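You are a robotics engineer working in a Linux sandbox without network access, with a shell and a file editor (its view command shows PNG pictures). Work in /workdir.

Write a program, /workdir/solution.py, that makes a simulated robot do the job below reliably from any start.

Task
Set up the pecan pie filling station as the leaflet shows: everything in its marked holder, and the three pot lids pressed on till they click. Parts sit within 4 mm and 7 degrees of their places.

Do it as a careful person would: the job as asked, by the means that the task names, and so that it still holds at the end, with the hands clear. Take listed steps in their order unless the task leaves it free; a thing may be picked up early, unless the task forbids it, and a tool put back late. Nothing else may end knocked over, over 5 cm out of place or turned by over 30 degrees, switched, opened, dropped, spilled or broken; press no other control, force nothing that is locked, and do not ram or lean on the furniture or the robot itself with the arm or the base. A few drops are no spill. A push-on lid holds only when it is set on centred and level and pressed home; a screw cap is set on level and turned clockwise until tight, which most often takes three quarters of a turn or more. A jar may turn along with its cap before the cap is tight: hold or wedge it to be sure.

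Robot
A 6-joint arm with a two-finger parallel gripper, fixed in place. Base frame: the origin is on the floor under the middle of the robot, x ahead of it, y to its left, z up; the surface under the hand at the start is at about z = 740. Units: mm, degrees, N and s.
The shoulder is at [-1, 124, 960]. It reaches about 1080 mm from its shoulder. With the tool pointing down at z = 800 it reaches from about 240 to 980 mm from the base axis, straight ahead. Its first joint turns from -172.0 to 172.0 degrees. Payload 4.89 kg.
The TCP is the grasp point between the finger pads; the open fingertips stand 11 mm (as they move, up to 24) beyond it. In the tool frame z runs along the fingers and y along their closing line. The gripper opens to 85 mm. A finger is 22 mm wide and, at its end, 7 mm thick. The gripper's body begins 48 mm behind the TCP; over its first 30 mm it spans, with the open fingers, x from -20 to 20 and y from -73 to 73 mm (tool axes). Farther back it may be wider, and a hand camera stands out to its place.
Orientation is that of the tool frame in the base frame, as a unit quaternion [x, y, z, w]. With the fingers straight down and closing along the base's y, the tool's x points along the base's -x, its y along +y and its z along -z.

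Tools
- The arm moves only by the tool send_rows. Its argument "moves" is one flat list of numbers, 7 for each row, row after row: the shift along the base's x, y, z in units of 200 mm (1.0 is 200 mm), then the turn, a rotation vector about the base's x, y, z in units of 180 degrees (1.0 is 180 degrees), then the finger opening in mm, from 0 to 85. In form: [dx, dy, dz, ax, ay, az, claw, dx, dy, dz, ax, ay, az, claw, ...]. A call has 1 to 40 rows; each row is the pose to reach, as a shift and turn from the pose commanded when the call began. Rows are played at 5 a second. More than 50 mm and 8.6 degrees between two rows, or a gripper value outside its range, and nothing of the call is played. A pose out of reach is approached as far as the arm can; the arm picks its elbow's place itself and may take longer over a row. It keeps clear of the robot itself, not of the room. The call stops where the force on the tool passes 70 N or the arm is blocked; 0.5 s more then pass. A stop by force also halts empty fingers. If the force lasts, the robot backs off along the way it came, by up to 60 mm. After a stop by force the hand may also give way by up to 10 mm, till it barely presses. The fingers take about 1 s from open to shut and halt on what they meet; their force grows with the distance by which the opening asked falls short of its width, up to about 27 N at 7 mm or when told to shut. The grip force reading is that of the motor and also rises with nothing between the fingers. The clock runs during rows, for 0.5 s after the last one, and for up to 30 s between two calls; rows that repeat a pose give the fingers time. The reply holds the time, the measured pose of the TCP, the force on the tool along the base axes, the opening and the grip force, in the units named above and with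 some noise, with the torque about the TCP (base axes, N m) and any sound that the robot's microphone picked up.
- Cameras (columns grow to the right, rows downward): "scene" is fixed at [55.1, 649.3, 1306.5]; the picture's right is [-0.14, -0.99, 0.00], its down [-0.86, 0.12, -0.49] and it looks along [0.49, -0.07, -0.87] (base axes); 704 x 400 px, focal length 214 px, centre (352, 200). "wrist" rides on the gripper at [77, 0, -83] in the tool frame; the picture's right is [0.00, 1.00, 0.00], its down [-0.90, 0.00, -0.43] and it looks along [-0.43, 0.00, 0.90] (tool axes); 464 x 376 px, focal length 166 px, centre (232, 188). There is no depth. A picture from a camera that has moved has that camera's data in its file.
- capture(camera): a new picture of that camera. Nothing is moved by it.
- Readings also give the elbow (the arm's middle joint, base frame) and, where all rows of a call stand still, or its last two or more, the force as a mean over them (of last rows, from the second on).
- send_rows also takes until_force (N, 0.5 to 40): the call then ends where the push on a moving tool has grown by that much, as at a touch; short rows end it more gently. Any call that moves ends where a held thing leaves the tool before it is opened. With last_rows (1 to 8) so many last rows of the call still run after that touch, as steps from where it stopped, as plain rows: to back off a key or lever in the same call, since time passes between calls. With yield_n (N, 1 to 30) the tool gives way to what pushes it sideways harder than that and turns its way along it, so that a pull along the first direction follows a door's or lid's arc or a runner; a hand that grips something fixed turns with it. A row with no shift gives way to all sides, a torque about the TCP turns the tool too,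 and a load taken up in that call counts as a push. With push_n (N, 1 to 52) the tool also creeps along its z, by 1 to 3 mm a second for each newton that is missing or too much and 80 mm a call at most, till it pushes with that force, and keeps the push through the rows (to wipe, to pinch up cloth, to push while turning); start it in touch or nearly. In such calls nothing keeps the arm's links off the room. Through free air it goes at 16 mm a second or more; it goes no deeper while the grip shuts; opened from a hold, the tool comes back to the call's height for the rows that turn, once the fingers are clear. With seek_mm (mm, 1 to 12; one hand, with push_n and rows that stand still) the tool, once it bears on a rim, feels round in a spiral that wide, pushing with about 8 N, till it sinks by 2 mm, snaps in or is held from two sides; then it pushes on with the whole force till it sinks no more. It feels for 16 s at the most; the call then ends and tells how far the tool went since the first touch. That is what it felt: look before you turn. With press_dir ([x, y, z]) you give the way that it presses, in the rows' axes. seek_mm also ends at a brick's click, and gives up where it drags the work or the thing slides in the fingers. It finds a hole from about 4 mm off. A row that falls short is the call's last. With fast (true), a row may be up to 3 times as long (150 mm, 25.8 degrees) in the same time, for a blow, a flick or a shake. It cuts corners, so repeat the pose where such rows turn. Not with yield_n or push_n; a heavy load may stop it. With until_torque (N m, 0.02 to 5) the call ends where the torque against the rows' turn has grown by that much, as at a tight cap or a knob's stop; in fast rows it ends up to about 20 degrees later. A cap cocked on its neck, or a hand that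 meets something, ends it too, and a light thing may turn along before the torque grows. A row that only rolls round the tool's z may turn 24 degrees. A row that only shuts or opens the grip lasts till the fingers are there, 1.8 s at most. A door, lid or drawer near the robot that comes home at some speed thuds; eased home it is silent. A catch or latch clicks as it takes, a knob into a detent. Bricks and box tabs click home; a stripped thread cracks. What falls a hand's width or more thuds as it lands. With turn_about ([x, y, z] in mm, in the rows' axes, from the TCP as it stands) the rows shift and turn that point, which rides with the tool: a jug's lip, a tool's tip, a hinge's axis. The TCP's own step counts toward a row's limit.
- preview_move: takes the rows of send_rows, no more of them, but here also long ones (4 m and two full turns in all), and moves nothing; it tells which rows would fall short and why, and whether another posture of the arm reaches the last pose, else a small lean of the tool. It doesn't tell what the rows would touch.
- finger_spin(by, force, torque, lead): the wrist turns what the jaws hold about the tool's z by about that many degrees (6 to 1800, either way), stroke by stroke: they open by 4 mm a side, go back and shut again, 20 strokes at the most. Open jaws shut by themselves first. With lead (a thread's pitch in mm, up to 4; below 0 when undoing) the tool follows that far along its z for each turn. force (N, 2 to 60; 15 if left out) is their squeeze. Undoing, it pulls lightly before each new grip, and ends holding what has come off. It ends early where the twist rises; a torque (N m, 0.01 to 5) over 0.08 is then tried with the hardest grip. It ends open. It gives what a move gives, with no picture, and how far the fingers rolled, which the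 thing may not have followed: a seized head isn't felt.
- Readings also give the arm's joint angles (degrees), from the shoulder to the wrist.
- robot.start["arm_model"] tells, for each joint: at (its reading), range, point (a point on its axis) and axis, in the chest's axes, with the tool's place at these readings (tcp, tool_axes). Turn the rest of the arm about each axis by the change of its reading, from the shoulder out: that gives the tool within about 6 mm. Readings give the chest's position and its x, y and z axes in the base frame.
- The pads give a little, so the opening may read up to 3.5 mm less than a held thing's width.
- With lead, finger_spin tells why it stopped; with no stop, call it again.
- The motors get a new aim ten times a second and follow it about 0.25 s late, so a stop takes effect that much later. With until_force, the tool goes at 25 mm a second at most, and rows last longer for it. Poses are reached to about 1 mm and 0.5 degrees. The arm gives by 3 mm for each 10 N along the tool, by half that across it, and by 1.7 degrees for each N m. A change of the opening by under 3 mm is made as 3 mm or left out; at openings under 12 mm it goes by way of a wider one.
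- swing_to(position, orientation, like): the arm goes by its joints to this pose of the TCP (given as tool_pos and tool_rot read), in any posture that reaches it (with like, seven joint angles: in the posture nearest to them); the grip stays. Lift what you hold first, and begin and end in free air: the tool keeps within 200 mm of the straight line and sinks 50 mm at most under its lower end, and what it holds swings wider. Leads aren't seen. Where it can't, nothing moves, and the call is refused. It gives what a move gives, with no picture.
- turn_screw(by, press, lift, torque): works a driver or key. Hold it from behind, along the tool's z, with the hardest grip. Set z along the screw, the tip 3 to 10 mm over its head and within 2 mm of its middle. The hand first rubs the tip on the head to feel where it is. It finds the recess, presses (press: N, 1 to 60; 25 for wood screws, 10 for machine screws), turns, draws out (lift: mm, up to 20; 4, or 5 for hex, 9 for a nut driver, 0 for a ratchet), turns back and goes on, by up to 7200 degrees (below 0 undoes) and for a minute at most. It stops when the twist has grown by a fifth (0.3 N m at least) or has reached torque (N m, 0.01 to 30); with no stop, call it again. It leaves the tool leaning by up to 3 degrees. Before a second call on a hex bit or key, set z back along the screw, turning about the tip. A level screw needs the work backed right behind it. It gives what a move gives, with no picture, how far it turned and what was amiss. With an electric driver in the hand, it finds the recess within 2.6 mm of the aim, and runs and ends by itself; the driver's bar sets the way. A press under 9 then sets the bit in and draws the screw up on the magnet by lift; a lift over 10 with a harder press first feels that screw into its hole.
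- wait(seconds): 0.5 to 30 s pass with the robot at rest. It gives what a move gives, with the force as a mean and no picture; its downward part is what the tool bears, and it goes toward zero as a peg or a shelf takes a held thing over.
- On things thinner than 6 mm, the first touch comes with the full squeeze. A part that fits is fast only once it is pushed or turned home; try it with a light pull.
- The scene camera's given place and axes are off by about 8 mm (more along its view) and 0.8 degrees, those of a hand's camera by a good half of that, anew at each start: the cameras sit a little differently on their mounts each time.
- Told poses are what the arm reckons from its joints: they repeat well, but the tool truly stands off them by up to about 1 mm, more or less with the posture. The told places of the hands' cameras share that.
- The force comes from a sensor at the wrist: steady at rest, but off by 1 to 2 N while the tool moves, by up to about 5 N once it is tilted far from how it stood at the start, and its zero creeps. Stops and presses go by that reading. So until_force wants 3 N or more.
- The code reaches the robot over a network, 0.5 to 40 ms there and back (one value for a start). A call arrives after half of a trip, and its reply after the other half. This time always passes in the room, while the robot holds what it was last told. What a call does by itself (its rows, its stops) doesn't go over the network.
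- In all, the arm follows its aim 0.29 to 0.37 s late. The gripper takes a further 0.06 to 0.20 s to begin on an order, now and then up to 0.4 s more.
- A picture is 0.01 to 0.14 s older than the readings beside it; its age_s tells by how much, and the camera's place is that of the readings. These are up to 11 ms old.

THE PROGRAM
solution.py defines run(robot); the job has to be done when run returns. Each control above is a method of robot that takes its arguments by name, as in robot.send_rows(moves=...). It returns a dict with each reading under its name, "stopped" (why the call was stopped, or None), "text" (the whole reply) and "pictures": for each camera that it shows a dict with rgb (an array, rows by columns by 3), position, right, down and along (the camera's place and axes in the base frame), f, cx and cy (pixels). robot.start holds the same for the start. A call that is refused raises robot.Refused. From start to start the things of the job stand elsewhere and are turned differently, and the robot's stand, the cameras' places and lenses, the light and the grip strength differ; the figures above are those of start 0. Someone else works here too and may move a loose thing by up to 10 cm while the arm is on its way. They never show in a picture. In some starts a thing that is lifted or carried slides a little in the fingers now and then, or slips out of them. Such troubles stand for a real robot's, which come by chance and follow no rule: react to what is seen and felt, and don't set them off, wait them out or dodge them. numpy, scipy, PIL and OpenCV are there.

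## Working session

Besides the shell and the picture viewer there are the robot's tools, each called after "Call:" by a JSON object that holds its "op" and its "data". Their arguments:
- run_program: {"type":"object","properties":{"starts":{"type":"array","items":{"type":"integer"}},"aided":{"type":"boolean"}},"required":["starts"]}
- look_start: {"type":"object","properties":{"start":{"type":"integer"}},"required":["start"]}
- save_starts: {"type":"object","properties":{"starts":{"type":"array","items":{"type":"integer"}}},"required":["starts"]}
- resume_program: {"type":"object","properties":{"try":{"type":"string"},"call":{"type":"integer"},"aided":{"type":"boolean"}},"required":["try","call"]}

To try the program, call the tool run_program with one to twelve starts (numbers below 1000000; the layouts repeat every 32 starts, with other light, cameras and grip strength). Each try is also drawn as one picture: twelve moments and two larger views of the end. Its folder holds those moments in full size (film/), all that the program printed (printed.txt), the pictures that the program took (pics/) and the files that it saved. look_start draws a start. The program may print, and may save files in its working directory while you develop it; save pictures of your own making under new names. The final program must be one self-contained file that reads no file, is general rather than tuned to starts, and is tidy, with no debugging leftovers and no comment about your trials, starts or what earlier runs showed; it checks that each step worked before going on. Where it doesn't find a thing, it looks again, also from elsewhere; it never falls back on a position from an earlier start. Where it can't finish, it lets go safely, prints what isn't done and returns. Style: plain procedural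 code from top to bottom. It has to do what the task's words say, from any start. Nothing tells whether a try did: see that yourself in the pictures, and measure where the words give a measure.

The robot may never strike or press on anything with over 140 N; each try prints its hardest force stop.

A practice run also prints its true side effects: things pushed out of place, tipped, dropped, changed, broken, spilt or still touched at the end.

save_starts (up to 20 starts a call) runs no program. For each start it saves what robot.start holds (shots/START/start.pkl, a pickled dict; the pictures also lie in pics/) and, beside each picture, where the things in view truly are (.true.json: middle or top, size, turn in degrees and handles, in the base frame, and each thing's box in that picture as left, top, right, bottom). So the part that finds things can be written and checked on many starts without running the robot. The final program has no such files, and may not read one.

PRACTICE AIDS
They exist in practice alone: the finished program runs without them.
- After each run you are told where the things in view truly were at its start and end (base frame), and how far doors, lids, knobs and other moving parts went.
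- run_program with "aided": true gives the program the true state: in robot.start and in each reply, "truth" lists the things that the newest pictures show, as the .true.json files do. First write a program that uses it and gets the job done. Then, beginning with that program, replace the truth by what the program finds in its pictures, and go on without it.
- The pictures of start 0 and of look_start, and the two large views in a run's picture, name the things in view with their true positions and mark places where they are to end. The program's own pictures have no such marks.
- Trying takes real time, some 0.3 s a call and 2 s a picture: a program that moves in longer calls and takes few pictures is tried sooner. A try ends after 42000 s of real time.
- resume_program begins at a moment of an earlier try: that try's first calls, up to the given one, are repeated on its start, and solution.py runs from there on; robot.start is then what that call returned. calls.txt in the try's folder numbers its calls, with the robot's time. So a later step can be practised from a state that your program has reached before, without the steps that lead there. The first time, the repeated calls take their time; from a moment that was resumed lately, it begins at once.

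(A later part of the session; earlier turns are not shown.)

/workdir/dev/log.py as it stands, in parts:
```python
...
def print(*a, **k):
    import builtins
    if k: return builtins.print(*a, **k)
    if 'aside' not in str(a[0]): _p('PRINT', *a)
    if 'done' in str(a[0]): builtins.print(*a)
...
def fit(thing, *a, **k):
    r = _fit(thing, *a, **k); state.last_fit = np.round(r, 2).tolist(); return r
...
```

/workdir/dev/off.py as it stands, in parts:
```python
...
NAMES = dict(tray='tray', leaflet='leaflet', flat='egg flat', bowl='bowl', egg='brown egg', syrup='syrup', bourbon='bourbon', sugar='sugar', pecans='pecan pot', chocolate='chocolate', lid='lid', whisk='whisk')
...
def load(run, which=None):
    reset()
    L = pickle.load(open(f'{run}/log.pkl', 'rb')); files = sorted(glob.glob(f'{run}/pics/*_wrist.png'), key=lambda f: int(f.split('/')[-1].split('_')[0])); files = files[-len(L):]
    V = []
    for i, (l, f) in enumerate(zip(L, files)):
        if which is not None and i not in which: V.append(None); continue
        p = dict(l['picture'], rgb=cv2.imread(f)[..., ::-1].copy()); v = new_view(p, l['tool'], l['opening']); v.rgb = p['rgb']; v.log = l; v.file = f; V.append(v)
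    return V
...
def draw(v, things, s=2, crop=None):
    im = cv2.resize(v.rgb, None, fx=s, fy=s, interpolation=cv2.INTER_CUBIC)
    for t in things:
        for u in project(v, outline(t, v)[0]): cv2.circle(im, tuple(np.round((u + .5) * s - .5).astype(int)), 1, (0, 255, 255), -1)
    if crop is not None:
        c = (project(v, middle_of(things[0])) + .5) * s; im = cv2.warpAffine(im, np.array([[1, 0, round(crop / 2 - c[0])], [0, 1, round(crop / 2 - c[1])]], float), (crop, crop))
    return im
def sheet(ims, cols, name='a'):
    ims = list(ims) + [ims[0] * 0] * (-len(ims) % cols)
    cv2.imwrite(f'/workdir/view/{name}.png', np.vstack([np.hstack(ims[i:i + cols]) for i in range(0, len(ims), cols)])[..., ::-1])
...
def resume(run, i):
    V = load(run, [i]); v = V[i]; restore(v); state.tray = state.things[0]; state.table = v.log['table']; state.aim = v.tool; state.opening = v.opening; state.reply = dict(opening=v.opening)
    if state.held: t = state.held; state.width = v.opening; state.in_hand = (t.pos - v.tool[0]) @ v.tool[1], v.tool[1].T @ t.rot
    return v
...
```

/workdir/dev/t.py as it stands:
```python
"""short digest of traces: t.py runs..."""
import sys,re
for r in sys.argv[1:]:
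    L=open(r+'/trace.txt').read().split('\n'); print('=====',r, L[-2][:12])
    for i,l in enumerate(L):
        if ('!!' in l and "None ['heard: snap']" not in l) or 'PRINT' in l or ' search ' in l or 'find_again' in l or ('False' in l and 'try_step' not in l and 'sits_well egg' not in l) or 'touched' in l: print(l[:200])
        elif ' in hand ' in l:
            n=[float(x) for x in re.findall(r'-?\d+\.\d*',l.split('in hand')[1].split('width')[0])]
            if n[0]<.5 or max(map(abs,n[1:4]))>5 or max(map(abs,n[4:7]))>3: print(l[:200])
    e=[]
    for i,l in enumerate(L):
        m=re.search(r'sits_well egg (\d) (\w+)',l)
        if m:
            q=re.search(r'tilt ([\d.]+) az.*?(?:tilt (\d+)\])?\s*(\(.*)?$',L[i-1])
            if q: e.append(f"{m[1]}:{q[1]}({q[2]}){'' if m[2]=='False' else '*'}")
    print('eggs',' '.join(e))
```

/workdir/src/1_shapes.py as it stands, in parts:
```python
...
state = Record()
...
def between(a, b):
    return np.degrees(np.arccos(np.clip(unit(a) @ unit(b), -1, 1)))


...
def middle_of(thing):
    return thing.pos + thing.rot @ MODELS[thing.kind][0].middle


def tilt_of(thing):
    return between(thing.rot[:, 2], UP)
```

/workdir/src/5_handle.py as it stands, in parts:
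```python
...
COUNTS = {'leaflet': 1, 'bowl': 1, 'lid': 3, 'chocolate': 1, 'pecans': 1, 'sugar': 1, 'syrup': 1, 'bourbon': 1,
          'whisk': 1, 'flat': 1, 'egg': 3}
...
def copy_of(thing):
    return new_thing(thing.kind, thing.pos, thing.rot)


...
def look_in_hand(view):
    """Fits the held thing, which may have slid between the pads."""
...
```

```bash
cd /workdir; python3 dev/t.py runs/027_* | cut -c1-230 | awk 'length($0)>0' | head -150
```

```text
===== runs/027_start13 1134.5 c610 
   3.0 c3 v0 search tray [(0.21, [531.0, 466.0, 746.0], 0)] (6s)
  84.2 c32 v12 in hand 0.41 foot [2.4 3.7 2. ] turn [-1.3  1.5  0. ] width 4.3 tilt 1.8 [true-me [ 1.8  1.  -0.9] tilt 4]
 630.1 c324 v81 in hand 0.48 foot [ 5.1 -0.5  0.8] turn [ 0.3  3.6 -0. ] width 23.5 tilt 3.3 [true-me [0.6 2.2 1.1] tilt 0]
 634.4 c328 v82 in hand 0.89 foot [-4.5  0.1 -0.5] turn [-0.1 -3.2 -0. ] width 23.5 tilt 3.2 [true-me [0.2 0.5 0.3] tilt 4]
 672.6 c346 v86 in hand 0.58 foot [ 0.5 -0.   5.7] turn [ 0.  -0.9 -0. ] width 53.7 tilt 0.3 [true-me [ 0.4 -0.8 -1.1] tilt 0]
 846.6 c446 v103 still_there lid False [0.02, 101.43, 0.07] [true-me [-52.3  29.5   0. ] tilt 0] 
 846.6 c446 v103 grasp lid False score 57 beta 0 tilt 0 open 73 width 74.0 grip 0.0 
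 860.1 c454 v106 search lid [(0.7, [486.0, 214.0, 747.0], 0)] 
 860.1 c454 v106 find_again lid 
1134.5 c610 PRINT done
eggs 3:6.2(6) 3:4.5(4)* 2:7.4(8) 2:10.9(10) 2:5.7(6) 2:4.0(4)* 1:8.2(8) 1:5.3(5) 1:5.3(5) 1:6.7(6) 1:4.9(5) 1:3.7(3)* 3:9.5(9) 2:4.0(5)* 1:4.8(4)* 3:11.1(11) 3:5.0(6) 3:4.3(5)* 3:4.2(5)* 2:4.2(5)* 1:4.9(5)*
===== runs/027_start14  854.0 c453 
  80.4 c32 v12 in hand 0.55 foot [ 2.6  5.2 -0.5] turn [-3.9  0.3  0.5] width 2.7 tilt 3.9 [true-me [ 3.7  1.8 -1.5] tilt 4]
 102.3 c45 PRINT egg 3: there is no clear way for the arm
 248.2 c125 v35 in hand 0.43 foot [-0.2  0.   0.7] turn [ 0.2  0.  -0.1] width 45.2 tilt 98.1 [true-me [-0.3 -0.6  0.6] tilt 97]
 360.1 c187 PRINT egg 1: there is no room for the hand at its place
 391.0 c202 v53 search egg [(0.63, [253.0, 729.0, 760.0], 98)] 
 391.0 c202 v53 find_again egg 
 854.0 c453 PRINT done
eggs 3:7.1(8) 3:5.8(7) 3:4.4(5)* 2:6.7(7) 2:3.5(4)* 1:7.3(8) 1:3.3(4)* 3:6.0(6)* 2:3.9(4)* 1:5.7(5)*
===== runs/027_start16  921.1 c493 
 290.1 c145 v42 search egg [(0.66, [-59.0, 636.0, 761.0], 90)] 
 290.1 c145 v42 find_again egg 
 921.1 c493 PRINT done
eggs 3:8.0(9) 3:4.5(6)* 2:7.7(8) 2:4.6(5)* 1:7.4(7) 1:8.3(8) 1:4.4(5)* 3:7.9(8) 2:4.8(5)* 1:5.5(6)* 3:14.3(14) 3:11.2(12) 3:4.8(5)* 3:4.6(5)* 2:5.4(5)* 1:5.5(6)*
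===== runs/027_start17 1006.6 c548 
 767.1 c402 !! stopped in row 1: the held thing left the tool; the commanded pose is now the measured one [] [501.3 402.5 864.8] [0.1, -1.0, 4.2] 24.8
 891.2 c484 PRINT whisk: it does not go into its place
 917.9 c498 v110 search whisk [(0.55, [300.0, 716.0, 756.0], 86)] 
 917.9 c498 v110 find_again whisk 
1006.6 c548 PRINT done
eggs 3:7.1(7) 3:7.4(7) 3:5.8(6) 3:3.5(4)* 2:6.7(7) 2:6.8(7) 2:6.4(6) 2:6.5(7) 2:5.3(5) 2:9.1(9) 2:3.7(4)* 1:4.8(6)* 3:4.7(5)* 2:4.2(4)* 1:6.1(6)*
===== runs/027_start18  962.0 c510 
  85.4 c32 v12 in hand 0.52 foot [ 1.8 -5.5 -1.5] turn [3.1 2.  0.3] width 3.6 tilt 3.8 [true-me [-0.2  3.  -2.8] tilt 4]
 272.9 c133 v38 search egg [(0.75, [27.0, 781.0, 760.0], 101)] 
 272.9 c133 v38 find_again egg 
 307.8 c150 PRINT egg 2: the arm was stopped: a pose was out of reach
 579.8 c284 !! stopped in row 4: the held thing left the tool; the commanded pose is now the measured one [] [811.5  61.5 901.3] [-0.3, 0.1, -1.0] 0.0
 579.8 c284 PRINT syrup: it slipped out of the fingers
 592.7 c292 v77 search syrup [(0.47, [810.0, 61.0, 808.0], 0)] 
 592.7 c292 v77 find_again syrup 
 674.5 c337 v87 in hand 0.54 foot [0.6 0.  2.6] turn [-0.   3.1  0. ] width 53.1 tilt 3.1 [true-me [ -0.2   0.8 -23.6] tilt 2]
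 681.5 c345 v89 in hand 0.63 foot [ 2.7  0.  19.2] turn [ 0.1 -0.5  0. ] width 53.1 tilt 0.4 [true-me [-0.6  0.4 -2.9] tilt 0]
 962.0 c510 PRINT done
eggs 3:7.0(8) 3:8.1(8) 3:3.7(5)* 2:10.2(10) 2:9.4(9) 2:5.1(5) 2:9.7(9) 2:4.1(4)* 1:4.5(4)* 3:5.7(5)* 2:4.3(4)* 1:4.1(4)*
===== runs/027_start21 1149.2 c591 
  30.7 c15 v6 search pecans [(0.19, [459.0, -352.0, 782.0], 0)] 
 703.1 c346 v84 still_there sugar False [0.0, 109.47, 0.0] [true-me [-55.6  78.1   0. ] tilt 0] 
 703.1 c346 v84 grasp sugar False score 51 beta 0 tilt 0 open 69 width 69.1 grip 0.1 
 716.8 c354 v87 search pecans [(0.39, [457.0, -345.0, 782.0], 0)] 
 716.8 c354 v87 search sugar [(0.41, [673.0, -362.0, 782.0], 0)] 
 716.8 c354 v87 find_again sugar 
 902.4 c459 !! stopped in row 3: the held thing left the tool; the commanded pose is now the measured one [] [630.7 -45.9 869.6] [0.2, -0.1, 0.3] 24.0
1149.2 c591 PRINT done
eggs 3:9.7(10) 3:4.9(5) 3:4.9(5) 3:8.4(9) 3:6.0(7) 3:9.0(9) 3:5.1(6)* 2:6.4(7) 2:4.0(4)* 1:5.7(7) 1:4.1(6)* 3:5.8(6)* 2:5.0(4)* 1:6.7(6) 1:5.3(5) 1:3.8(3)* 3:6.0(6)* 2:5.0(4)* 1:3.7(3)*
===== runs/027_start22 1150.1 c640 
   3.4 c3 v0 search tray [(0.22, [469.0, 445.0, 746.0], 0)] (5s)
 651.3 c345 !! stopped in row 2: the held thing left the tool; the commanded pose is now the measured one [] [481.8 424.9 867. ] [-0.8, -0.2, 0.9] 23.9
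1150.1 c640 PRINT done
eggs 3:6.8(6) 3:4.8(6)* 2:4.3(4)* 1:9.8(10) 1:9.2(9) 1:4.9(4) 1:6.5(6) 1:4.0(4)* 3:7.1(7) 2:5.3(4)* 1:3.8(4)* 3:7.6(7) 3:4.9(5) 3:9.3(9) 3:6.4(6) 3:10.2(10) 3:6.0(6) 3:6.0(6) 3:7.4(7) 3:2.7(3)* 3:2.7(3)* 2:5.7(5)* 1:4.1(4)*
===== runs/027_start23 2271.0 c1264
  22.7 c15 v6 search flat [] (8s)
  90.5 c39 v18 search flat [(0.2, [66.0, 632.0, 742.0], 0)] (8s)
 118.4 c48 v20 in hand 0.63 foot [-0.2 -4.9  1. ] turn [3.2 0.6 0.3] width 3.2 tilt 3.4 [true-me [-1.6  0.8 -0.6] tilt 4]
 499.7 c254 v69 search egg [(0.67, [165.0, 713.0, 760.0], 100)] 
 499.7 c254 v69 find_again egg 
 701.4 c351 v93 still_there sugar False [0.0, 112.08, 0.67] [true-me [-82.1  13.2   0. ] tilt 0] 
 701.4 c351 v93 grasp sugar False score 52 beta 0 tilt 0 open 69 width 69.1 grip 0.1 
 715.6 c359 v96 search sugar [(0.47, [430.0, 225.0, 782.0], 0)] 
 715.6 c359 v96 find_again sugar 
 989.6 c514 PRINT whisk: it does not go into its place
1020.1 c528 v127 search whisk [(0.56, [242.0, 807.0, 756.0], 86)] 
1020.1 c528 v127 find_again whisk 
1070.8 c564 PRINT whisk: it does not go into its place
1099.3 c577 v140 search whisk [(0.49, [242.0, 815.0, 755.0], 86)] 
1099.3 c577 v140 find_again whisk 
1183.5 c631 PRINT whisk: it does not go into its place
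1213.9 c645 v157 search whisk [(0.43, [242.0, 815.0, 755.0], 86)] 
1213.9 c645 v157 find_again whisk 
1263.5 c681 PRINT whisk: it does not go into its place
1292.4 c695 v170 search whisk [(0.55, [243.0, 812.0, 755.0], 86)] 
1292.4 c695 v170 find_again whisk 
1342.9 c731 PRINT whisk: it does not go into its place
1372.9 c745 v183 search whisk [(0.42, [243.0, 813.0, 756.0], 86)] 
1372.9 c745 v183 find_again whisk 
1456.5 c799 PRINT whisk: it does not go into its place
1486.4 c813 v200 search whisk [(0.45, [244.0, 814.0, 755.0], 86)] 
1486.4 c813 v200 find_again whisk 
1613.5 c891 PRINT whisk: it does not go into its place
1644.0 c905 v228 search whisk [(0.46, [242.0, 810.0, 755.0], 86)] 
1644.0 c905 v228 find_again whisk 
1728.9 c959 PRINT whisk: it does not go into its place
1737.0 c961 v242 in hand 0.93 foot [-3.1 -1.6  6. ] turn [ 0.8 -1.8 -0.9] width 21.6 tilt 84.4 [true-me [0.  3.2 4.7] tilt 80]
1759.9 c973 v245 search whisk [(0.45, [238.0, 815.0, 756.0], 86)] 
1759.9 c973 v245 find_again whisk 
1844.2 c1027 PRINT whisk: it does not go into its place
1851.8 c1029 v259 in hand 0.86 foot [ 0.5 -1.1  5.7] turn [ 0.5 -1.8 -0.7] width 21.6 tilt 84.0 [true-me [-0.4  4.2  2. ] tilt 80]
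1874.3 c1041 v262 search whisk [(0.45, [237.0, 814.0, 756.0], 86)] 
1874.3 c1041 v262 find_again whisk 
1958.5 c1095 PRINT whisk: it does not go into its place
1990.9 c1109 v279 search whisk [(0.46, [240.0, 813.0, 755.0], 86)] 
1990.9 c1109 v279 find_again whisk 
2120.7 c1187 PRINT whisk: it does not go into its place
2148.9 c1200 v307 search whisk [(0.5, [240.0, 813.0, 755.0], 86)] 
2148.9 c1200 v307 find_again whisk 
2271.0 c1264 PRINT done
eggs 3:8.1(8) 3:5.1(5) 3:5.0(5) 3:6.8(7) 3:3.6(4)* 2:4.8(5) 2:7.5(8) 2:4.0(5)* 1:6.9(8) 1:7.3(8) 1:3.5(5)* 3:4.9(5)* 2:5.9(6)* 1:5.4(5)* 3:4.8(5)* 2:5.9(6)* 1:5.4(5)* 3:5.1(5)* 2:6.0(6)* 1:5.2(5)*
```

```bash
cd /workdir && grep -n -A22 "grasp whisk True" runs/027_start23/trace.txt | cut -c1-175 | head -46; grep -n -A20 "grasp whisk True" runs/027_start17/trace.txt | cut -c1-175 | head -30; for s in 13 14 16 18 21 22; do grep -A4 "grasp whisk True" runs/027_start$s/trace.txt | grep -v seen_seat | cut -c1-175; done
```

```text
170: 957.6 c488 v117 grasp whisk True score 52 beta 56 tilt 30 open 36 width 22.0 grip 36.9 
171- 964.0 c491 v118 in hand 0.82 foot [ 0.5 -0.7 -3. ] turn [ 0.3  1.  -0.4] width 22.0 tilt 1.1 [true-me [-0.9  0.  -1.3] tilt 1]
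172- 964.0 c491 v118 seen_seat [-0.  -0.1  0. ] [0.82, 263.9, 0.32] 
173- 966.9 c493 v118 creep True foot z 783.0 xy [211.3 540.1] F [-0.6, -0.9, 1.8] 
174- 968.2 c495 v119 in hand 0.89 foot [-0.2 -0.  -0.2] turn [ 0.  0. -0.] width 22.0 tilt 0.1 [true-me [-0.4 -0.3 -1.6] tilt 2]
175- 968.2 c495 v119 seen_seat [-0.  -0.1  0. ] [0.78, 269.97, 0.34] 
176- 970.9 c497 v119 creep True foot z 786.2 xy [214.1 540.4] F [-1.2, -0.3, 2.7] 
177- 972.2 c499 v120 in hand 0.89 foot [ 0.3 -0.1  0.1] turn [ 0.   0.4 -0. ] width 22.0 tilt 0.5 [true-me [-1.1  0.  -1. ] tilt 1]
178- 972.2 c499 v120 seen_seat [-0.  -0.1  0. ] [0.8, 272.23, 0.33] 
179- 975.1 c501 v120 creep True foot z 783.3 xy [210.8 541.5] F [-0.8, -0.8, 2.5] 
180- 976.4 c503 v121 in hand 0.68 foot [ 0.9 -0.3 -0.6] turn [ 0.1  0.9 -0.2] width 22.0 tilt 0.8 [true-me [-2.  -0.7 -1. ] tilt 2]
181- 976.4 c503 v121 seen_seat [-0.1 -0.1  0. ] [0.82, 261.25, 0.34] 
182- 979.3 c505 v121 creep True foot z 783.5 xy [211.2 539.3] F [-1.6, -0.6, 2.5] 
183- 980.6 c507 v122 in hand 0.86 foot [-0.7  0.2  0.5] turn [-0.1  0.4  0.1] width 22.0 tilt 0.4 [true-me [-3.2  0.5 -0.9] tilt 3]
184- 980.6 c507 v122 seen_seat [-0.1 -0.1  0. ] [0.83, 269.99, 0.34] 
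185- 983.9 c509 v122 creep True foot z 775.9 xy [210.2 539.3] F [-0.1, 0.2, 2.0] 
186- 985.4 c511 v123 in hand 0.88 foot [-0.1  0.2 -0.6] turn [-0.1  0.7  0.1] width 22.0 tilt 0.7 [true-me [-3.7  0.3 -1.1] tilt 3]
187- 985.4 c511 v123 seen_seat [ 0.  -0.1  0. ] [0.76, 271.87, 0.34] 
188- 988.3 c513 v123 creep True foot z 782.5 xy [210.3 539.9] F [-0.6, -0.4, 2.3] 
189- 989.6 c514 PRINT whisk: it does not go into its place
190- 998.1 c516 v124 in hand 0.92 foot [-1.2  1.2 -0.5] turn [-0.5  0.7  0.7] width 22.0 tilt 86.9 [true-me [2.  0.7 5. ] tilt 83]
191- 998.1 c516 v124 seen_seat [0. 0. 0.] [0.92, 106.79, 0.26] 
192-1000.9 c518 v124 creep True foot z 752.3 xy [293.1 825.1] F [0.3, 0.1, 0.8] 
--
197:1039.4 c538 v130 grasp whisk True score 50 beta 56 tilt 30 open 36 width 22.0 grip 37.7 
198-1046.9 c541 v131 in hand 0.85 foot [ 1.6  1.  -1.2] turn [-0.5  2.5  0.6] width 22.0 tilt 2.5 [true-me [-1.9 -2.5 -0.8] tilt 1]
199-1046.9 c541 v131 seen_seat [ 0.2 -0.1 -0. ] [0.79, 180.15, 0.36] 
200-1049.6 c543 v131 creep True foot z 784.5 xy [212.6 540.2] F [1.6, 0.1, -1.0] 
201-1050.9 c545 v132 in hand 0.92 foot [ 0.3 -0.  -1.1] turn [-0.   1.6 -0. ] width 22.0 tilt 1.4 [true-me [-1.3 -5.2 -2.2] tilt 3]
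202-1050.9 c545 v132 seen_seat [ 0.2 -0.   0. ] [0.77, 190.39, 0.36] 
203-1053.7 c547 v132 creep True foot z 784.0 xy [212.1 539.1] F [1.9, 0.3, -0.6] 
204-1055.0 c549 v133 in hand 0.92 foot [-0.1 -0.1 -0.8] turn [-0.   0.6 -0.1] width 22.0 tilt 0.5 [true-me [-0.9 -5.7 -2.6] tilt 5]
205-1055.0 c549 v133 seen_seat [0.3 0.  0. ] [0.79, 186.23, 0.35] 
206-1057.6 c551 v133 creep True foot z 787.4 xy [211.8 541.8] F [2.0, 0.4, -0.3] 
207-1058.9 c553 v134 in hand 0.93 foot [ 0.3 -0.1 -0.2] turn [-0.   0.3 -0.1] width 22.0 tilt 0.2 [true-me [-0.9 -5.6 -2.6] tilt 5]
208-1058.9 c553 v134 seen_seat [ 0.2 -0.1 -0. ] [0.73, 186.22, 0.39] 
209-1061.6 c555 v134 creep True foot z 784.3 xy [211.9 538.4] F [1.1, 0.2, -1.8] 
210-1062.9 c557 v135 in hand 0.87 foot [-0.2  0.3  0.2] turn [-0.2  0.2  0.2] width 22.0 tilt 0.5 [true-me [-1.4 -5.3 -2.7] tilt 5]
211-1062.9 c557 v135 seen_seat [ 0.1 -0.1 -0. ] [0.78, 186.34, 0.35] 
212-1065.5 c559 v135 creep True foot z 786.3 xy [213.5 540.3] F [1.4, 0.4, -0.7] 
213-1066.8 c561 v136 in hand 0.94 foot [ 0.6 -0.4 -0.6] turn [ 0.1  0.3 -0.2] width 22.0 tilt 0.6 [true-me [-0.7 -5.6 -1.7] tilt 5]
214-1066.8 c561 v136 seen_seat [ 0.2 -0.1 -0. ] [0.73, 188.01, 0.36] 
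215-1069.4 c563 v136 creep True foot z 787.1 xy [211.9 541.4] F [1.9, 0.4, -0.2] 
216-1070.8 c564 PRINT whisk: it does not go into its place
217-1078.9 c566 v137 in hand 0.93 foot [-1.  -1.6 -0.3] turn [ 0.7 -0.3 -1. ] width 22.0 tilt 86.1 [true-me [-0.7  3.8  5.1] tilt 81]
218-1078.9 c566 v137 seen_seat [0. 0. 0.] [0.93, 109.05, 0.32] 
159: 861.7 c458 v100 grasp whisk True score 52 beta 56 tilt 29 open 36 width 22.0 grip 33.2 
160- 868.0 c461 v101 in hand 0.78 foot [ 0.1  0.4 -3.1] turn [-0.2  1.8  0.3] width 22.0 tilt 1.7 [true-me [-0.7  0.6 -1.6] tilt 0]
161- 868.0 c461 v101 seen_seat [-0.1 -0.  -0. ] [0.68, 273.58, 0.37] 
162- 870.8 c463 v101 creep True foot z 783.7 xy [299.9 472.6] F [0.1, 3.8, -0.9] 
163- 872.0 c465 v102 in hand 0.75 foot [ 0.3  0.4 -0.9] turn [-0.2  1.8  0.3] width 22.0 tilt 1.7 [true-me [-1.7  2.  -1.5] tilt 2]
164- 872.0 c465 v102 seen_seat [-0.1  0.  -0. ] [0.7, 268.46, 0.39] 
165- 874.6 c467 v102 creep True foot z 785.5 xy [300.6 472.8] F [-0.3, 4.0, 0.3] 
166- 875.9 c469 v103 in hand 0.72 foot [ 0.3  0.2 -0.8] turn [-0.1  1.1  0.1] width 22.0 tilt 1.3 [true-me [-3.3  2.6 -1.9] tilt 3]
167- 875.9 c469 v103 seen_seat [-0.1  0.  -0. ] [0.71, 269.04, 0.36] 
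168- 878.5 c471 v103 creep True foot z 787.0 xy [302.  473.6] F [0.2, 3.6, 1.0] 
169- 879.7 c473 v104 in hand 0.78 foot [ 0.4 -0.3 -1. ] turn [ 0.1  0.9 -0.2] width 22.0 tilt 0.8 [true-me [-4.3  3.1 -2.2] tilt 4]
170- 879.7 c473 v104 seen_seat [-0.2 -0.  -0. ] [0.64, 270.55, 0.41] 
171- 882.3 c475 v104 creep True foot z 787.0 xy [300.6 472.4] F [0.8, 3.5, 0.7] 
172- 883.6 c477 v105 in hand 0.83 foot [-0.2 -0.2  0. ] turn [ 0.1 -0.2 -0.2] width 22.0 tilt 0.1 [true-me [-3.8  2.6 -1.9] tilt 5]
173- 883.6 c477 v105 seen_seat [-0.1 -0.  -0. ] [0.7, 269.06, 0.37] 
174- 886.1 c479 v105 creep True foot z 787.2 xy [301.4 472.9] F [0.9, 3.8, 0.7] 
175- 887.4 c481 v106 in hand 0.75 foot [-0.1  0.1  0.1] turn [-0.1  0.4  0. ] width 22.0 tilt 0.4 [true-me [-4.7  3.3 -1.7] tilt 5]
176- 887.4 c481 v106 seen_seat [-0.1 -0.1 -0. ] [0.68, 268.7, 0.39] 
177- 889.9 c483 v106 creep True foot z 785.4 xy [298.7 473.5] F [1.1, 3.4, -0.6] 
178- 891.2 c484 PRINT whisk: it does not go into its place
179- 896.0 c486 v107 in hand 0.98 foot [ 0.4 -0.5  0.4] turn [ 0.2 -0.3 -0.3] width 22.0 tilt 85.8 [true-me [0.6 1.8 4.6] tilt 81]
--
186: 936.2 c508 v113 grasp whisk True score 44 beta 56 tilt 29 open 36 width 22.0 grip 32.6 
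187- 942.5 c511 v114 in hand 0.84 foot [-0.1  0.3 -3.2] turn [-0.2  1.7  0.2] width 22.0 tilt 1.5 [true-me [-1.   0.4 -1.2] tilt 0]
188- 942.5 c511 v114 seen_seat [-0.1 -0.  -0. ] [0.68, 276.37, 0.37] 
189- 945.2 c513 v114 creep True foot z 783.4 xy [299.9 472.9] F [-0.5, 4.2, -0.4] 
190- 946.5 c515 v115 in hand 0.80 foot [-0.1  0.3 -1.2] turn [-0.2  1.4  0.2] width 22.0 tilt 1.4 [true-me [-2.2  1.7 -1.4] tilt 1]
191- 946.5 c515 v115 seen_seat [-0.1 -0.   0. ] [0.68, 270.57, 0.37] 
192- 951.3 c517 v115 creep True foot z 753.0 xy [298.7 473.4] F [0.9, 3.6, 0.9] 
193- 965.2 c524 v117 look_closely whisk [0.81, 157.53, 0.3] [300.4 472.3 806.2] tilt 0.1 az 176 [true-me [-0.3 -0.3  0.5] tilt 0] 
 916.0 c487 v111 grasp whisk True score 52 beta 56 tilt 29 open 36 width 21.9 grip 30.1 
 922.3 c490 v112 in hand 0.97 foot [ 0.5 -0.6 -1.5] turn [ 0.3  0.8 -0.4] width 21.9 tilt 0.8 [true-me [ 0.8 -0.  -1.2] tilt 1]
 927.3 c492 v112 creep True foot z 752.5 xy [344.2 539.1] F [3.0, 2.6, 4.4] 
 941.7 c499 v114 look_closely whisk [0.77, 147.73, 0.38] [344.7 538.3 806.2] tilt 0.5 az 100 [true-me [0.4 0.3 0.5] tilt 0] 
 787.4 c417 v93 grasp whisk True score 52 beta 56 tilt 30 open 36 width 21.8 grip 34.9 
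 793.6 c420 v94 in hand 0.84 foot [ 0.2 -0.9 -0.4] turn [ 0.4  1.  -0.5] width 21.8 tilt 1.2 [true-me [-1.5  0.8 -0.9] tilt 0]
 798.4 c422 v94 creep True foot z 752.5 xy [288.8 523.9] F [-3.2, 1.2, -1.5] 
 813.0 c429 v96 look_closely whisk [0.78, 156.05, 0.32] [290.  523.6 806.6] tilt 0.1 az 61 [true-me [-0.   0.3  0.1] tilt 0] 
 693.4 c374 v86 grasp whisk True score 52 beta 56 tilt 29 open 36 width 22.1 grip 30.8 
 700.0 c377 v87 in hand 0.86 foot [ 0.1  0.5 -2. ] turn [-0.2  0.9  0.3] width 22.1 tilt 0.9 [true-me [ 0.9 -0.1 -0.3] tilt 0]
 704.8 c379 v87 creep True foot z 751.0 xy [188.5 575.5] F [0.1, -0.1, -0.4] 
 718.5 c386 v89 look_closely whisk [0.83, 158.85, 0.26] [189.7 575.3 806. ] tilt 0.7 az -49 [true-me [-0.2  0.2  0.7] tilt 0] 
 896.3 c474 v110 grasp whisk True score 52 beta 56 tilt 29 open 36 width 22.1 grip 30.9 
 902.4 c477 v111 in hand 0.80 foot [ 0.2 -0.7 -0.2] turn [ 0.3  0.7 -0.4] width 22.1 tilt 0.7 [true-me [-1.1 -0.3 -0.6] tilt 0]
 907.2 c479 v111 creep True foot z 751.2 xy [292.6 565.1] F [-1.9, 1.1, -1.4] 
 920.8 c486 v113 look_closely whisk [0.74, 157.63, 0.44] [292.7 565.1 806.3] tilt 0.7 az 94 [true-me [-0.6  0.2  0.4] tilt 0] 
 966.9 c493 v110 grasp whisk True score 51 beta 56 tilt 29 open 36 width 22.1 grip 43.4 
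 973.4 c496 v111 in hand 0.86 foot [ 0.6 -1.3 -1.7] turn [ 0.6  1.3 -0.8] width 22.1 tilt 2.0 [true-me [-0.6 -1.1 -1.5] tilt 1]
 978.4 c498 v111 creep True foot z 752.3 xy [546.5 228.5] F [2.2, 0.4, 3.1] 
 993.2 c505 v113 look_closely whisk [0.76, 154.23, 0.35] [547.4 227.2 806.5] tilt 0.3 az 3 [true-me [-0.6  0.8  0.2] tilt 0] 
 744.8 c402 v88 grasp whisk True score 52 beta 56 tilt 29 open 36 width 22.0 grip 33.0 
 751.0 c405 v89 in hand 0.75 foot [-0.4 -0.1 -1.9] turn [ 0.   0.6 -0. ] width 22.0 tilt 0.5 [true-me [ 0.3 -0.1 -0.2] tilt 0]
 755.8 c407 v89 creep True foot z 751.8 xy [287.3 512.8] F [-3.2, -1.8, 1.7] 
 769.8 c414 v91 look_closely whisk [0.72, 160.08, 0.38] [286.9 512.9 806.4] tilt 0.3 az -108 [true-me [ 0.2 -0.7  0.3] tilt 0] 
```

```bash
cd /workdir && cat > /tmp/q.py <<'E'
exec(open('/workdir/dev/off.py').read())
ims=[]
for run,i in (('runs/027_start17',101),('runs/027_start17',105),('runs/027_start23',131),('runs/027_start23',134)):
    v=resume(run,i); w=state.held; look_in_hand(v)
    im=draw(v,[w,state.tray],3); ims.append(im[330:1128,300:1100])
sheet(ims,2)
E
python3 /tmp/q.py
```

```text
(no output)
```

View /workdir/view/a.png

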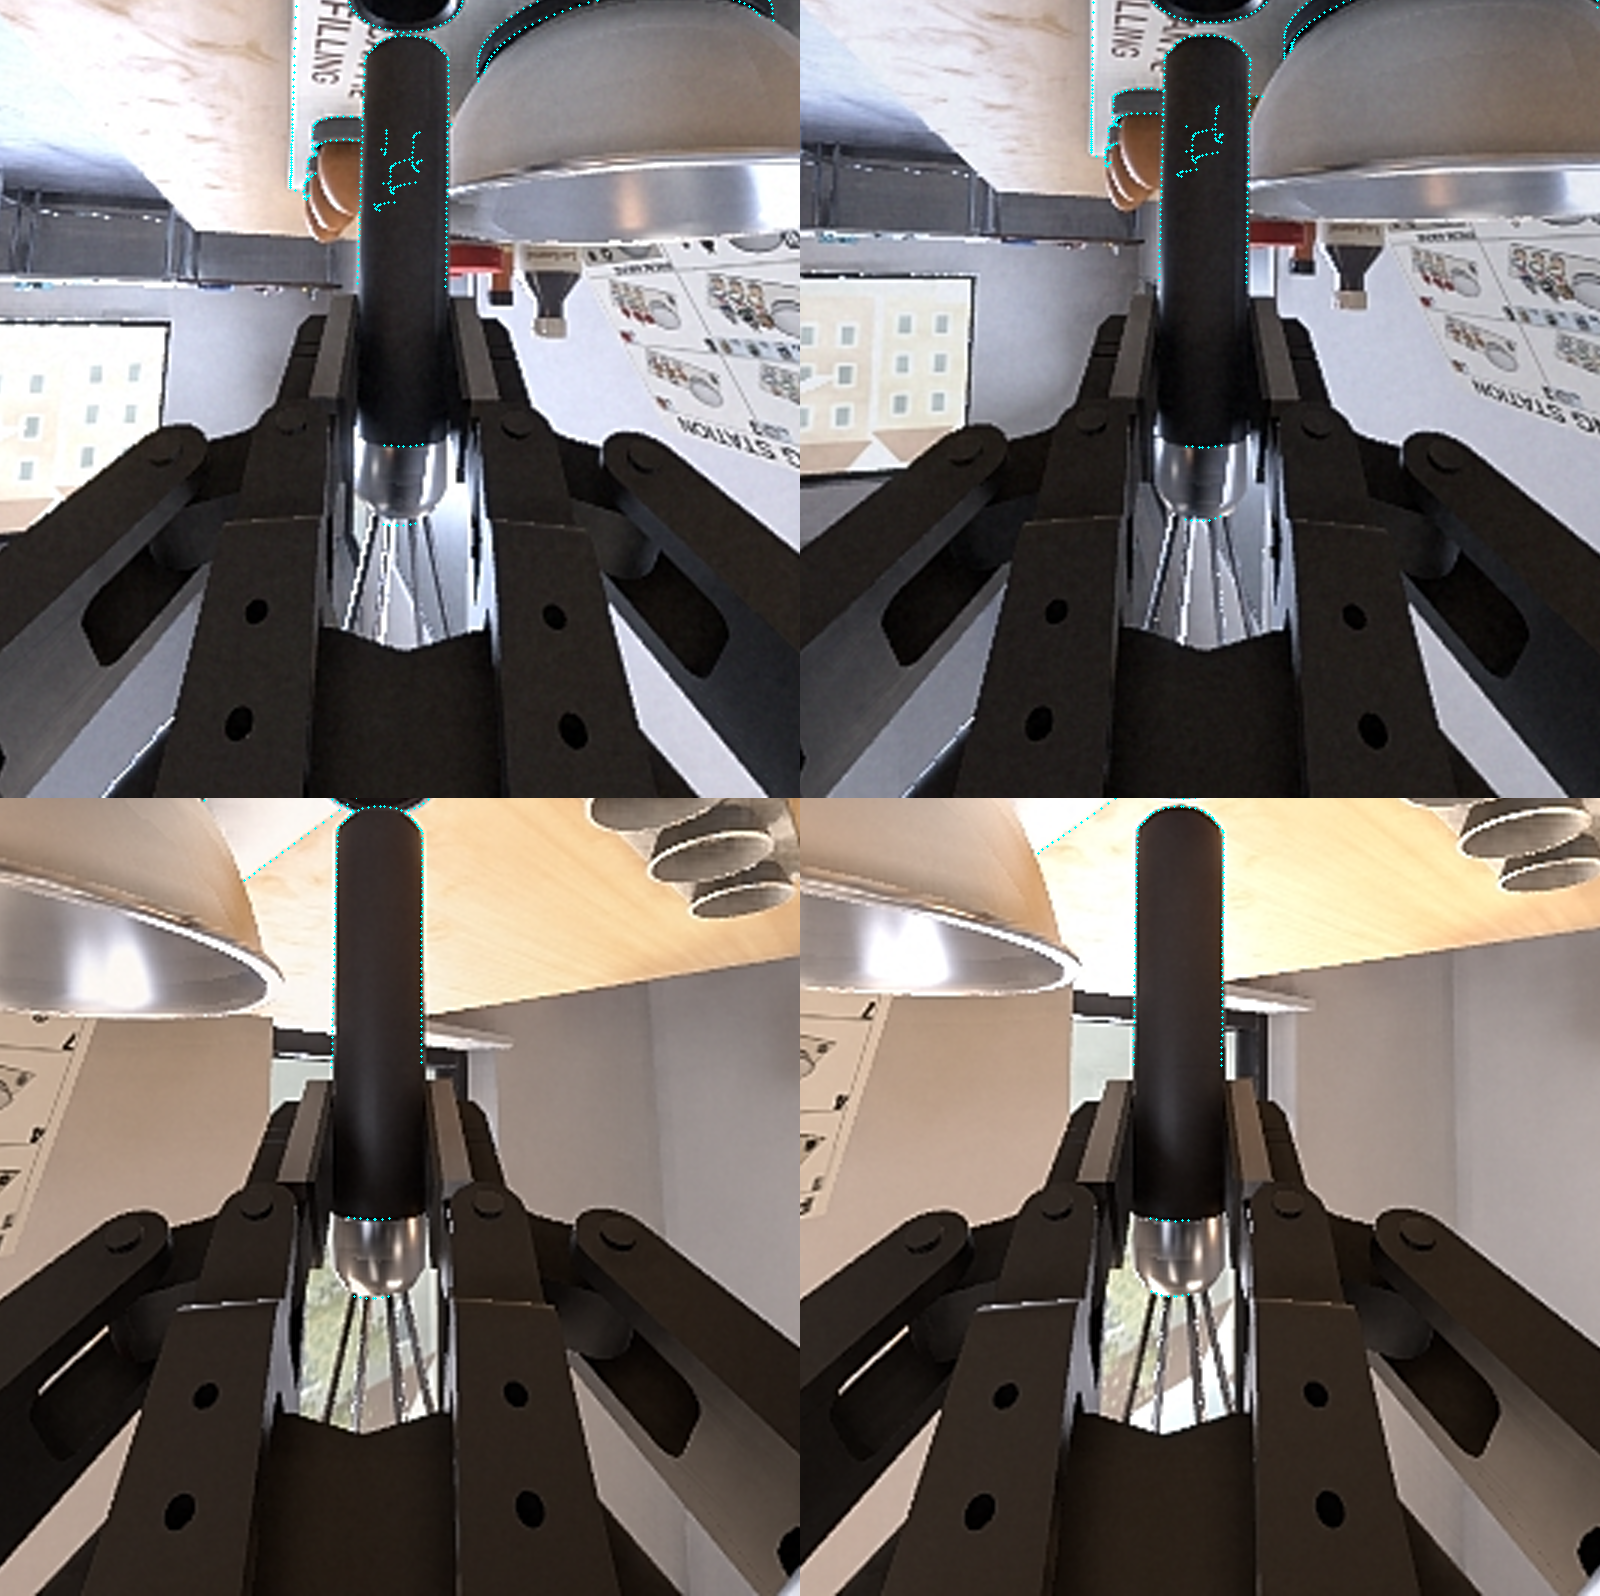

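```bash
cd /workdir && cat > dev/inhand.py <<'E'
exec(open('/workdir/dev/off.py').read())
from multiprocessing import Pool
def one(run):
    L=pickle.load(open(run+'/log.pkl','rb')); out=[]
    for i,l in enumerate(L):
        if not l['tag'].startswith('set_down') or L[i-1]['tag'].startswith('set_down'): continue
        v=resume(run,i); t=state.held
        c=[x for x in l['truth'] or [] if NAMES[t.kind] in x['name']]
        mid=lambda t:t.pos+113.5*t.rot[:,2] if t.kind=='whisk' else middle_of(t)
        if not c: continue
        x=min(c,key=lambda x:np.linalg.norm(mid(t)-x['centre']))
        a=copy_of(t); r0=fit(a,[v],[.3,0,.3,.1,.1,.1],(3,2.5,2),v.tool[1],v.tool[0]+12*v.tool[1][:,2],itself=t); a=copy_of(t)
        s=look_in_hand(v)
        out.append(Record(run=run,i=i,kind=t.kind,e0=x['centre']-mid(a),e1=x['centre']-mid(t),t0=tilt_of(a),t1=tilt_of(t),true=x['tilt'],s0=r0[0],s1=s,foot=t.pos-a.pos,turn=between(a.rot[:,2],t.rot[:,2])))
    return out
with Pool(2) as p: D=sum(p.map(one,sys.argv[1:]),[])
pickle.dump(D,open('/tmp/inhand.pkl','wb'))
for k in COUNTS:
    E=[d for d in D if d.kind==k]
    if not E: continue
    h=lambda n:np.array([np.hypot(*getattr(d,n)[:2]) for d in E]); q=lambda a:np.percentile(a,[50,90,100]).round(1)
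    print(f'{k:10}',len(E),'xy prior',q(h('e0')),'fit',q(h('e1')),'tilt prior',q([abs(d.t0-d.true) for d in E]),'fit',q([abs(d.t1-d.true) for d in E]),'s0',np.percentile([d.s0 for d in E],[5,50]),'s1',np.percentile([d.s1 for d in E],[5,50]))
for d in D:
    if d.kind!='bowl' and (np.linalg.norm(d.e0)>2.8 or np.linalg.norm(d.e1)>2.8 or np.linalg.norm(d.foot)>3.5): print(d.run[5:],d.i,d.kind,d.e0.round(1),d.e1.round(1),'tilt',round(d.t0,1),round(d.t1,1),d.true,'s',round(d.s0,2),round(d.s1,2),'foot',d.foot.round(1))
E
time python3 dev/inhand.py runs/027_* runs/024_start{56,66,67,71,72,74,75,76}
```

```text
bowl       16 xy prior [1.2 1.9 2.1] fit [1.8 3.2 4.1] tilt prior [3.8 4.  4. ] fit [1.  2.  2.4] s0 [0.2  0.26] s1 [0.42 0.57]
lid        47 xy prior [0.6 1.  1.6] fit [0.8 1.5 1.9] tilt prior [0.2 0.5 0.9] fit [0.5 0.9 2.2] s0 [0.57 0.75] s1 [0.69 0.84]
chocolate  16 xy prior [0.6 1.  1.2] fit [0.8 1.2 1.6] tilt prior [0.2 0.4 0.5] fit [0.3 0.6 0.8] s0 [0.66 0.81] s1 [0.64 0.8 ]
pecans     15 xy prior [0.7 1.2 1.9] fit [0.7 1.1 1.3] tilt prior [0.3 0.5 1. ] fit [0.4 0.5 0.6] s0 [0.5  0.82] s1 [0.49 0.81]
sugar      16 xy prior [0.5 1.3 2.3] fit [0.8 1.4 1.9] tilt prior [0.2 0.5 1.6] fit [0.3 0.6 1.1] s0 [0.36 0.7 ] s1 [0.57 0.75]
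syrup      16 xy prior [0.7 1.  1.3] fit [0.7 1.3 1.5] tilt prior [0.1 0.4 1. ] fit [0.4 0.8 1. ] s0 [0.71 0.86] s1 [0.84 0.89]
bourbon    16 xy prior [0.8 1.3 4.2] fit [0.8 1.4 2.3] tilt prior [0.4 1.  1. ] fit [0.5 0.7 3.3] s0 [0.52 0.83] s1 [0.61 0.87]
whisk      39 xy prior [0.8 1.6 2.6] fit [1.1 3.1 3.6] tilt prior [0.5 0.9 1.9] fit [0.9 1.8 2.8] s0 [0.24 0.63] s1 [0.62 0.82]
egg        187 xy prior [0.7 1.4 3.3] fit [0.7 1.2 2.2] tilt prior [0.8 1.9 4.9] fit [0.8 1.9 4.8] s0 [0.4  0.82] s1 [0.5  0.87]
027_start13 81 bourbon [0.8 0.5 0.2] [0.6 2.2 1.1] tilt 0.5 3.3 0 s 0.84 0.48 foot [ 0.5 -5.1 -0.8]
027_start13 86 sugar [ 0.6 -0.9 -6.7] [ 0.4 -0.8 -1.1] tilt 0.6 0.3 0 s 0.33 0.58 foot [ 0.6 -0.6 -5.6]
027_start18 87 sugar [ -1.7   1.6 -26.2] [ -0.2   0.8 -23.6] tilt 0.4 3.1 2 s 0.37 0.54 foot [ 0.5 -0.3 -2.6]
027_start18 95 pecans [-0.4  1.9 -7.1] [-0.4  1.2 -2.8] tilt 0.0 0.5 1 s 0.6 0.78 foot [ 0.1  0.3 -4.3]
027_start23 114 lid [0.  0.7 5.5] [ 0.4 -0.   2. ] tilt 0.1 0.7 1 s 0.25 0.8 foot [-0.5  0.8  3.5]
027_start23 131 whisk [-1.4  0.5 -1.6] [-1.9 -2.5 -0.8] tilt 0.2 2.5 1 s 0.27 0.85 foot [-1.  -1.9 -0.7]
027_start23 148 whisk [-1.3 -0.7 -1.7] [-1.9 -3.1 -1.6] tilt 0.2 2.7 1 s 0.15 0.66 foot [-1.2 -2.6  0.1]
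027_start23 161 whisk [ 0.1  0.6 -0.1] [ 0.1  0.7 -0.4] tilt 0.5 1.5 0 s 0.91 0.97 foot [-3.6 -0.9  0.4]
027_start23 174 whisk [-1.1 -0.4 -2.7] [-1.4 -3.  -1.5] tilt 0.4 2.3 1 s 0.4 0.89 foot [-0.7 -2.5 -1.1]
027_start23 191 whisk [-0.4 -0.3 -1.3] [-0.8 -3.  -0.6] tilt 0.4 2.5 1 s 0.42 0.91 foot [-0.8 -2.8 -0.6]
027_start23 219 whisk [-0.9 -0.4 -0.7] [-1.3 -2.8 -0.7] tilt 0.3 2.6 0 s 0.38 0.77 foot [-0.9 -2.6  0.2]
027_start23 236 whisk [-1.5  0.5 -1.3] [-1.9 -2.3 -1. ] tilt 0.1 2.7 1 s 0.38 0.81 foot [-0.8 -2.2 -0.1]
027_start23 266 whisk [ 1.7  2.  -1.5] [ 1.6  1.8 -0.4] tilt 86.4 86.9 86 s 0.53 0.71 foot [ 0.2 -0.2 -0.2]
027_start23 270 whisk [-0.8 -0.2 -1.3] [-1.2 -2.6 -1. ] tilt 0.5 2.8 0 s 0.32 0.8 foot [-0.9 -2.2 -0.2]
027_start23 294 whisk [ 1.4  0.9 -1.1] [ 1.3  0.8 -2.5] tilt 86.6 85.9 87 s 0.59 0.71 foot [ 0.1 -0.1  0.1]
027_start23 298 whisk [-1.1  1.  -2.3] [-2.7 -1.3 -1. ] tilt 0.1 2.7 1 s 0.79 0.93 foot [-1.7 -2.1 -1.2]
024_start71 135 whisk [-0.3 -0.3 -1.7] [ 0.2 -0.7 -1.3] tilt 0.1 2.2 2 s 0.68 0.78 foot [-4.6  2.4 -0.3]
024_start72 76 bourbon [-0.2  4.2 -8.2] [ 1.1 -1.   4.3] tilt 0.0 0.2 1 s 0.48 0.65 foot [ -1.3   5.1 -12.4]
024_start72 124 egg [1.6 2.9 1.8] [-0.8 -0.8  0.6] tilt 0.1 0.3 2 s 0.2 1.0 foot [2.4 3.7 1.2]
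024_start75 134 whisk [ 0.2 -0.9 -1.8] [-0.  -1.9 -2.2] tilt 0.4 0.8 1 s 0.79 0.84 foot [-0.5 -1.2  0.4]
real	0m23.618s
user	0m45.070s
sys	0m0.768s
```

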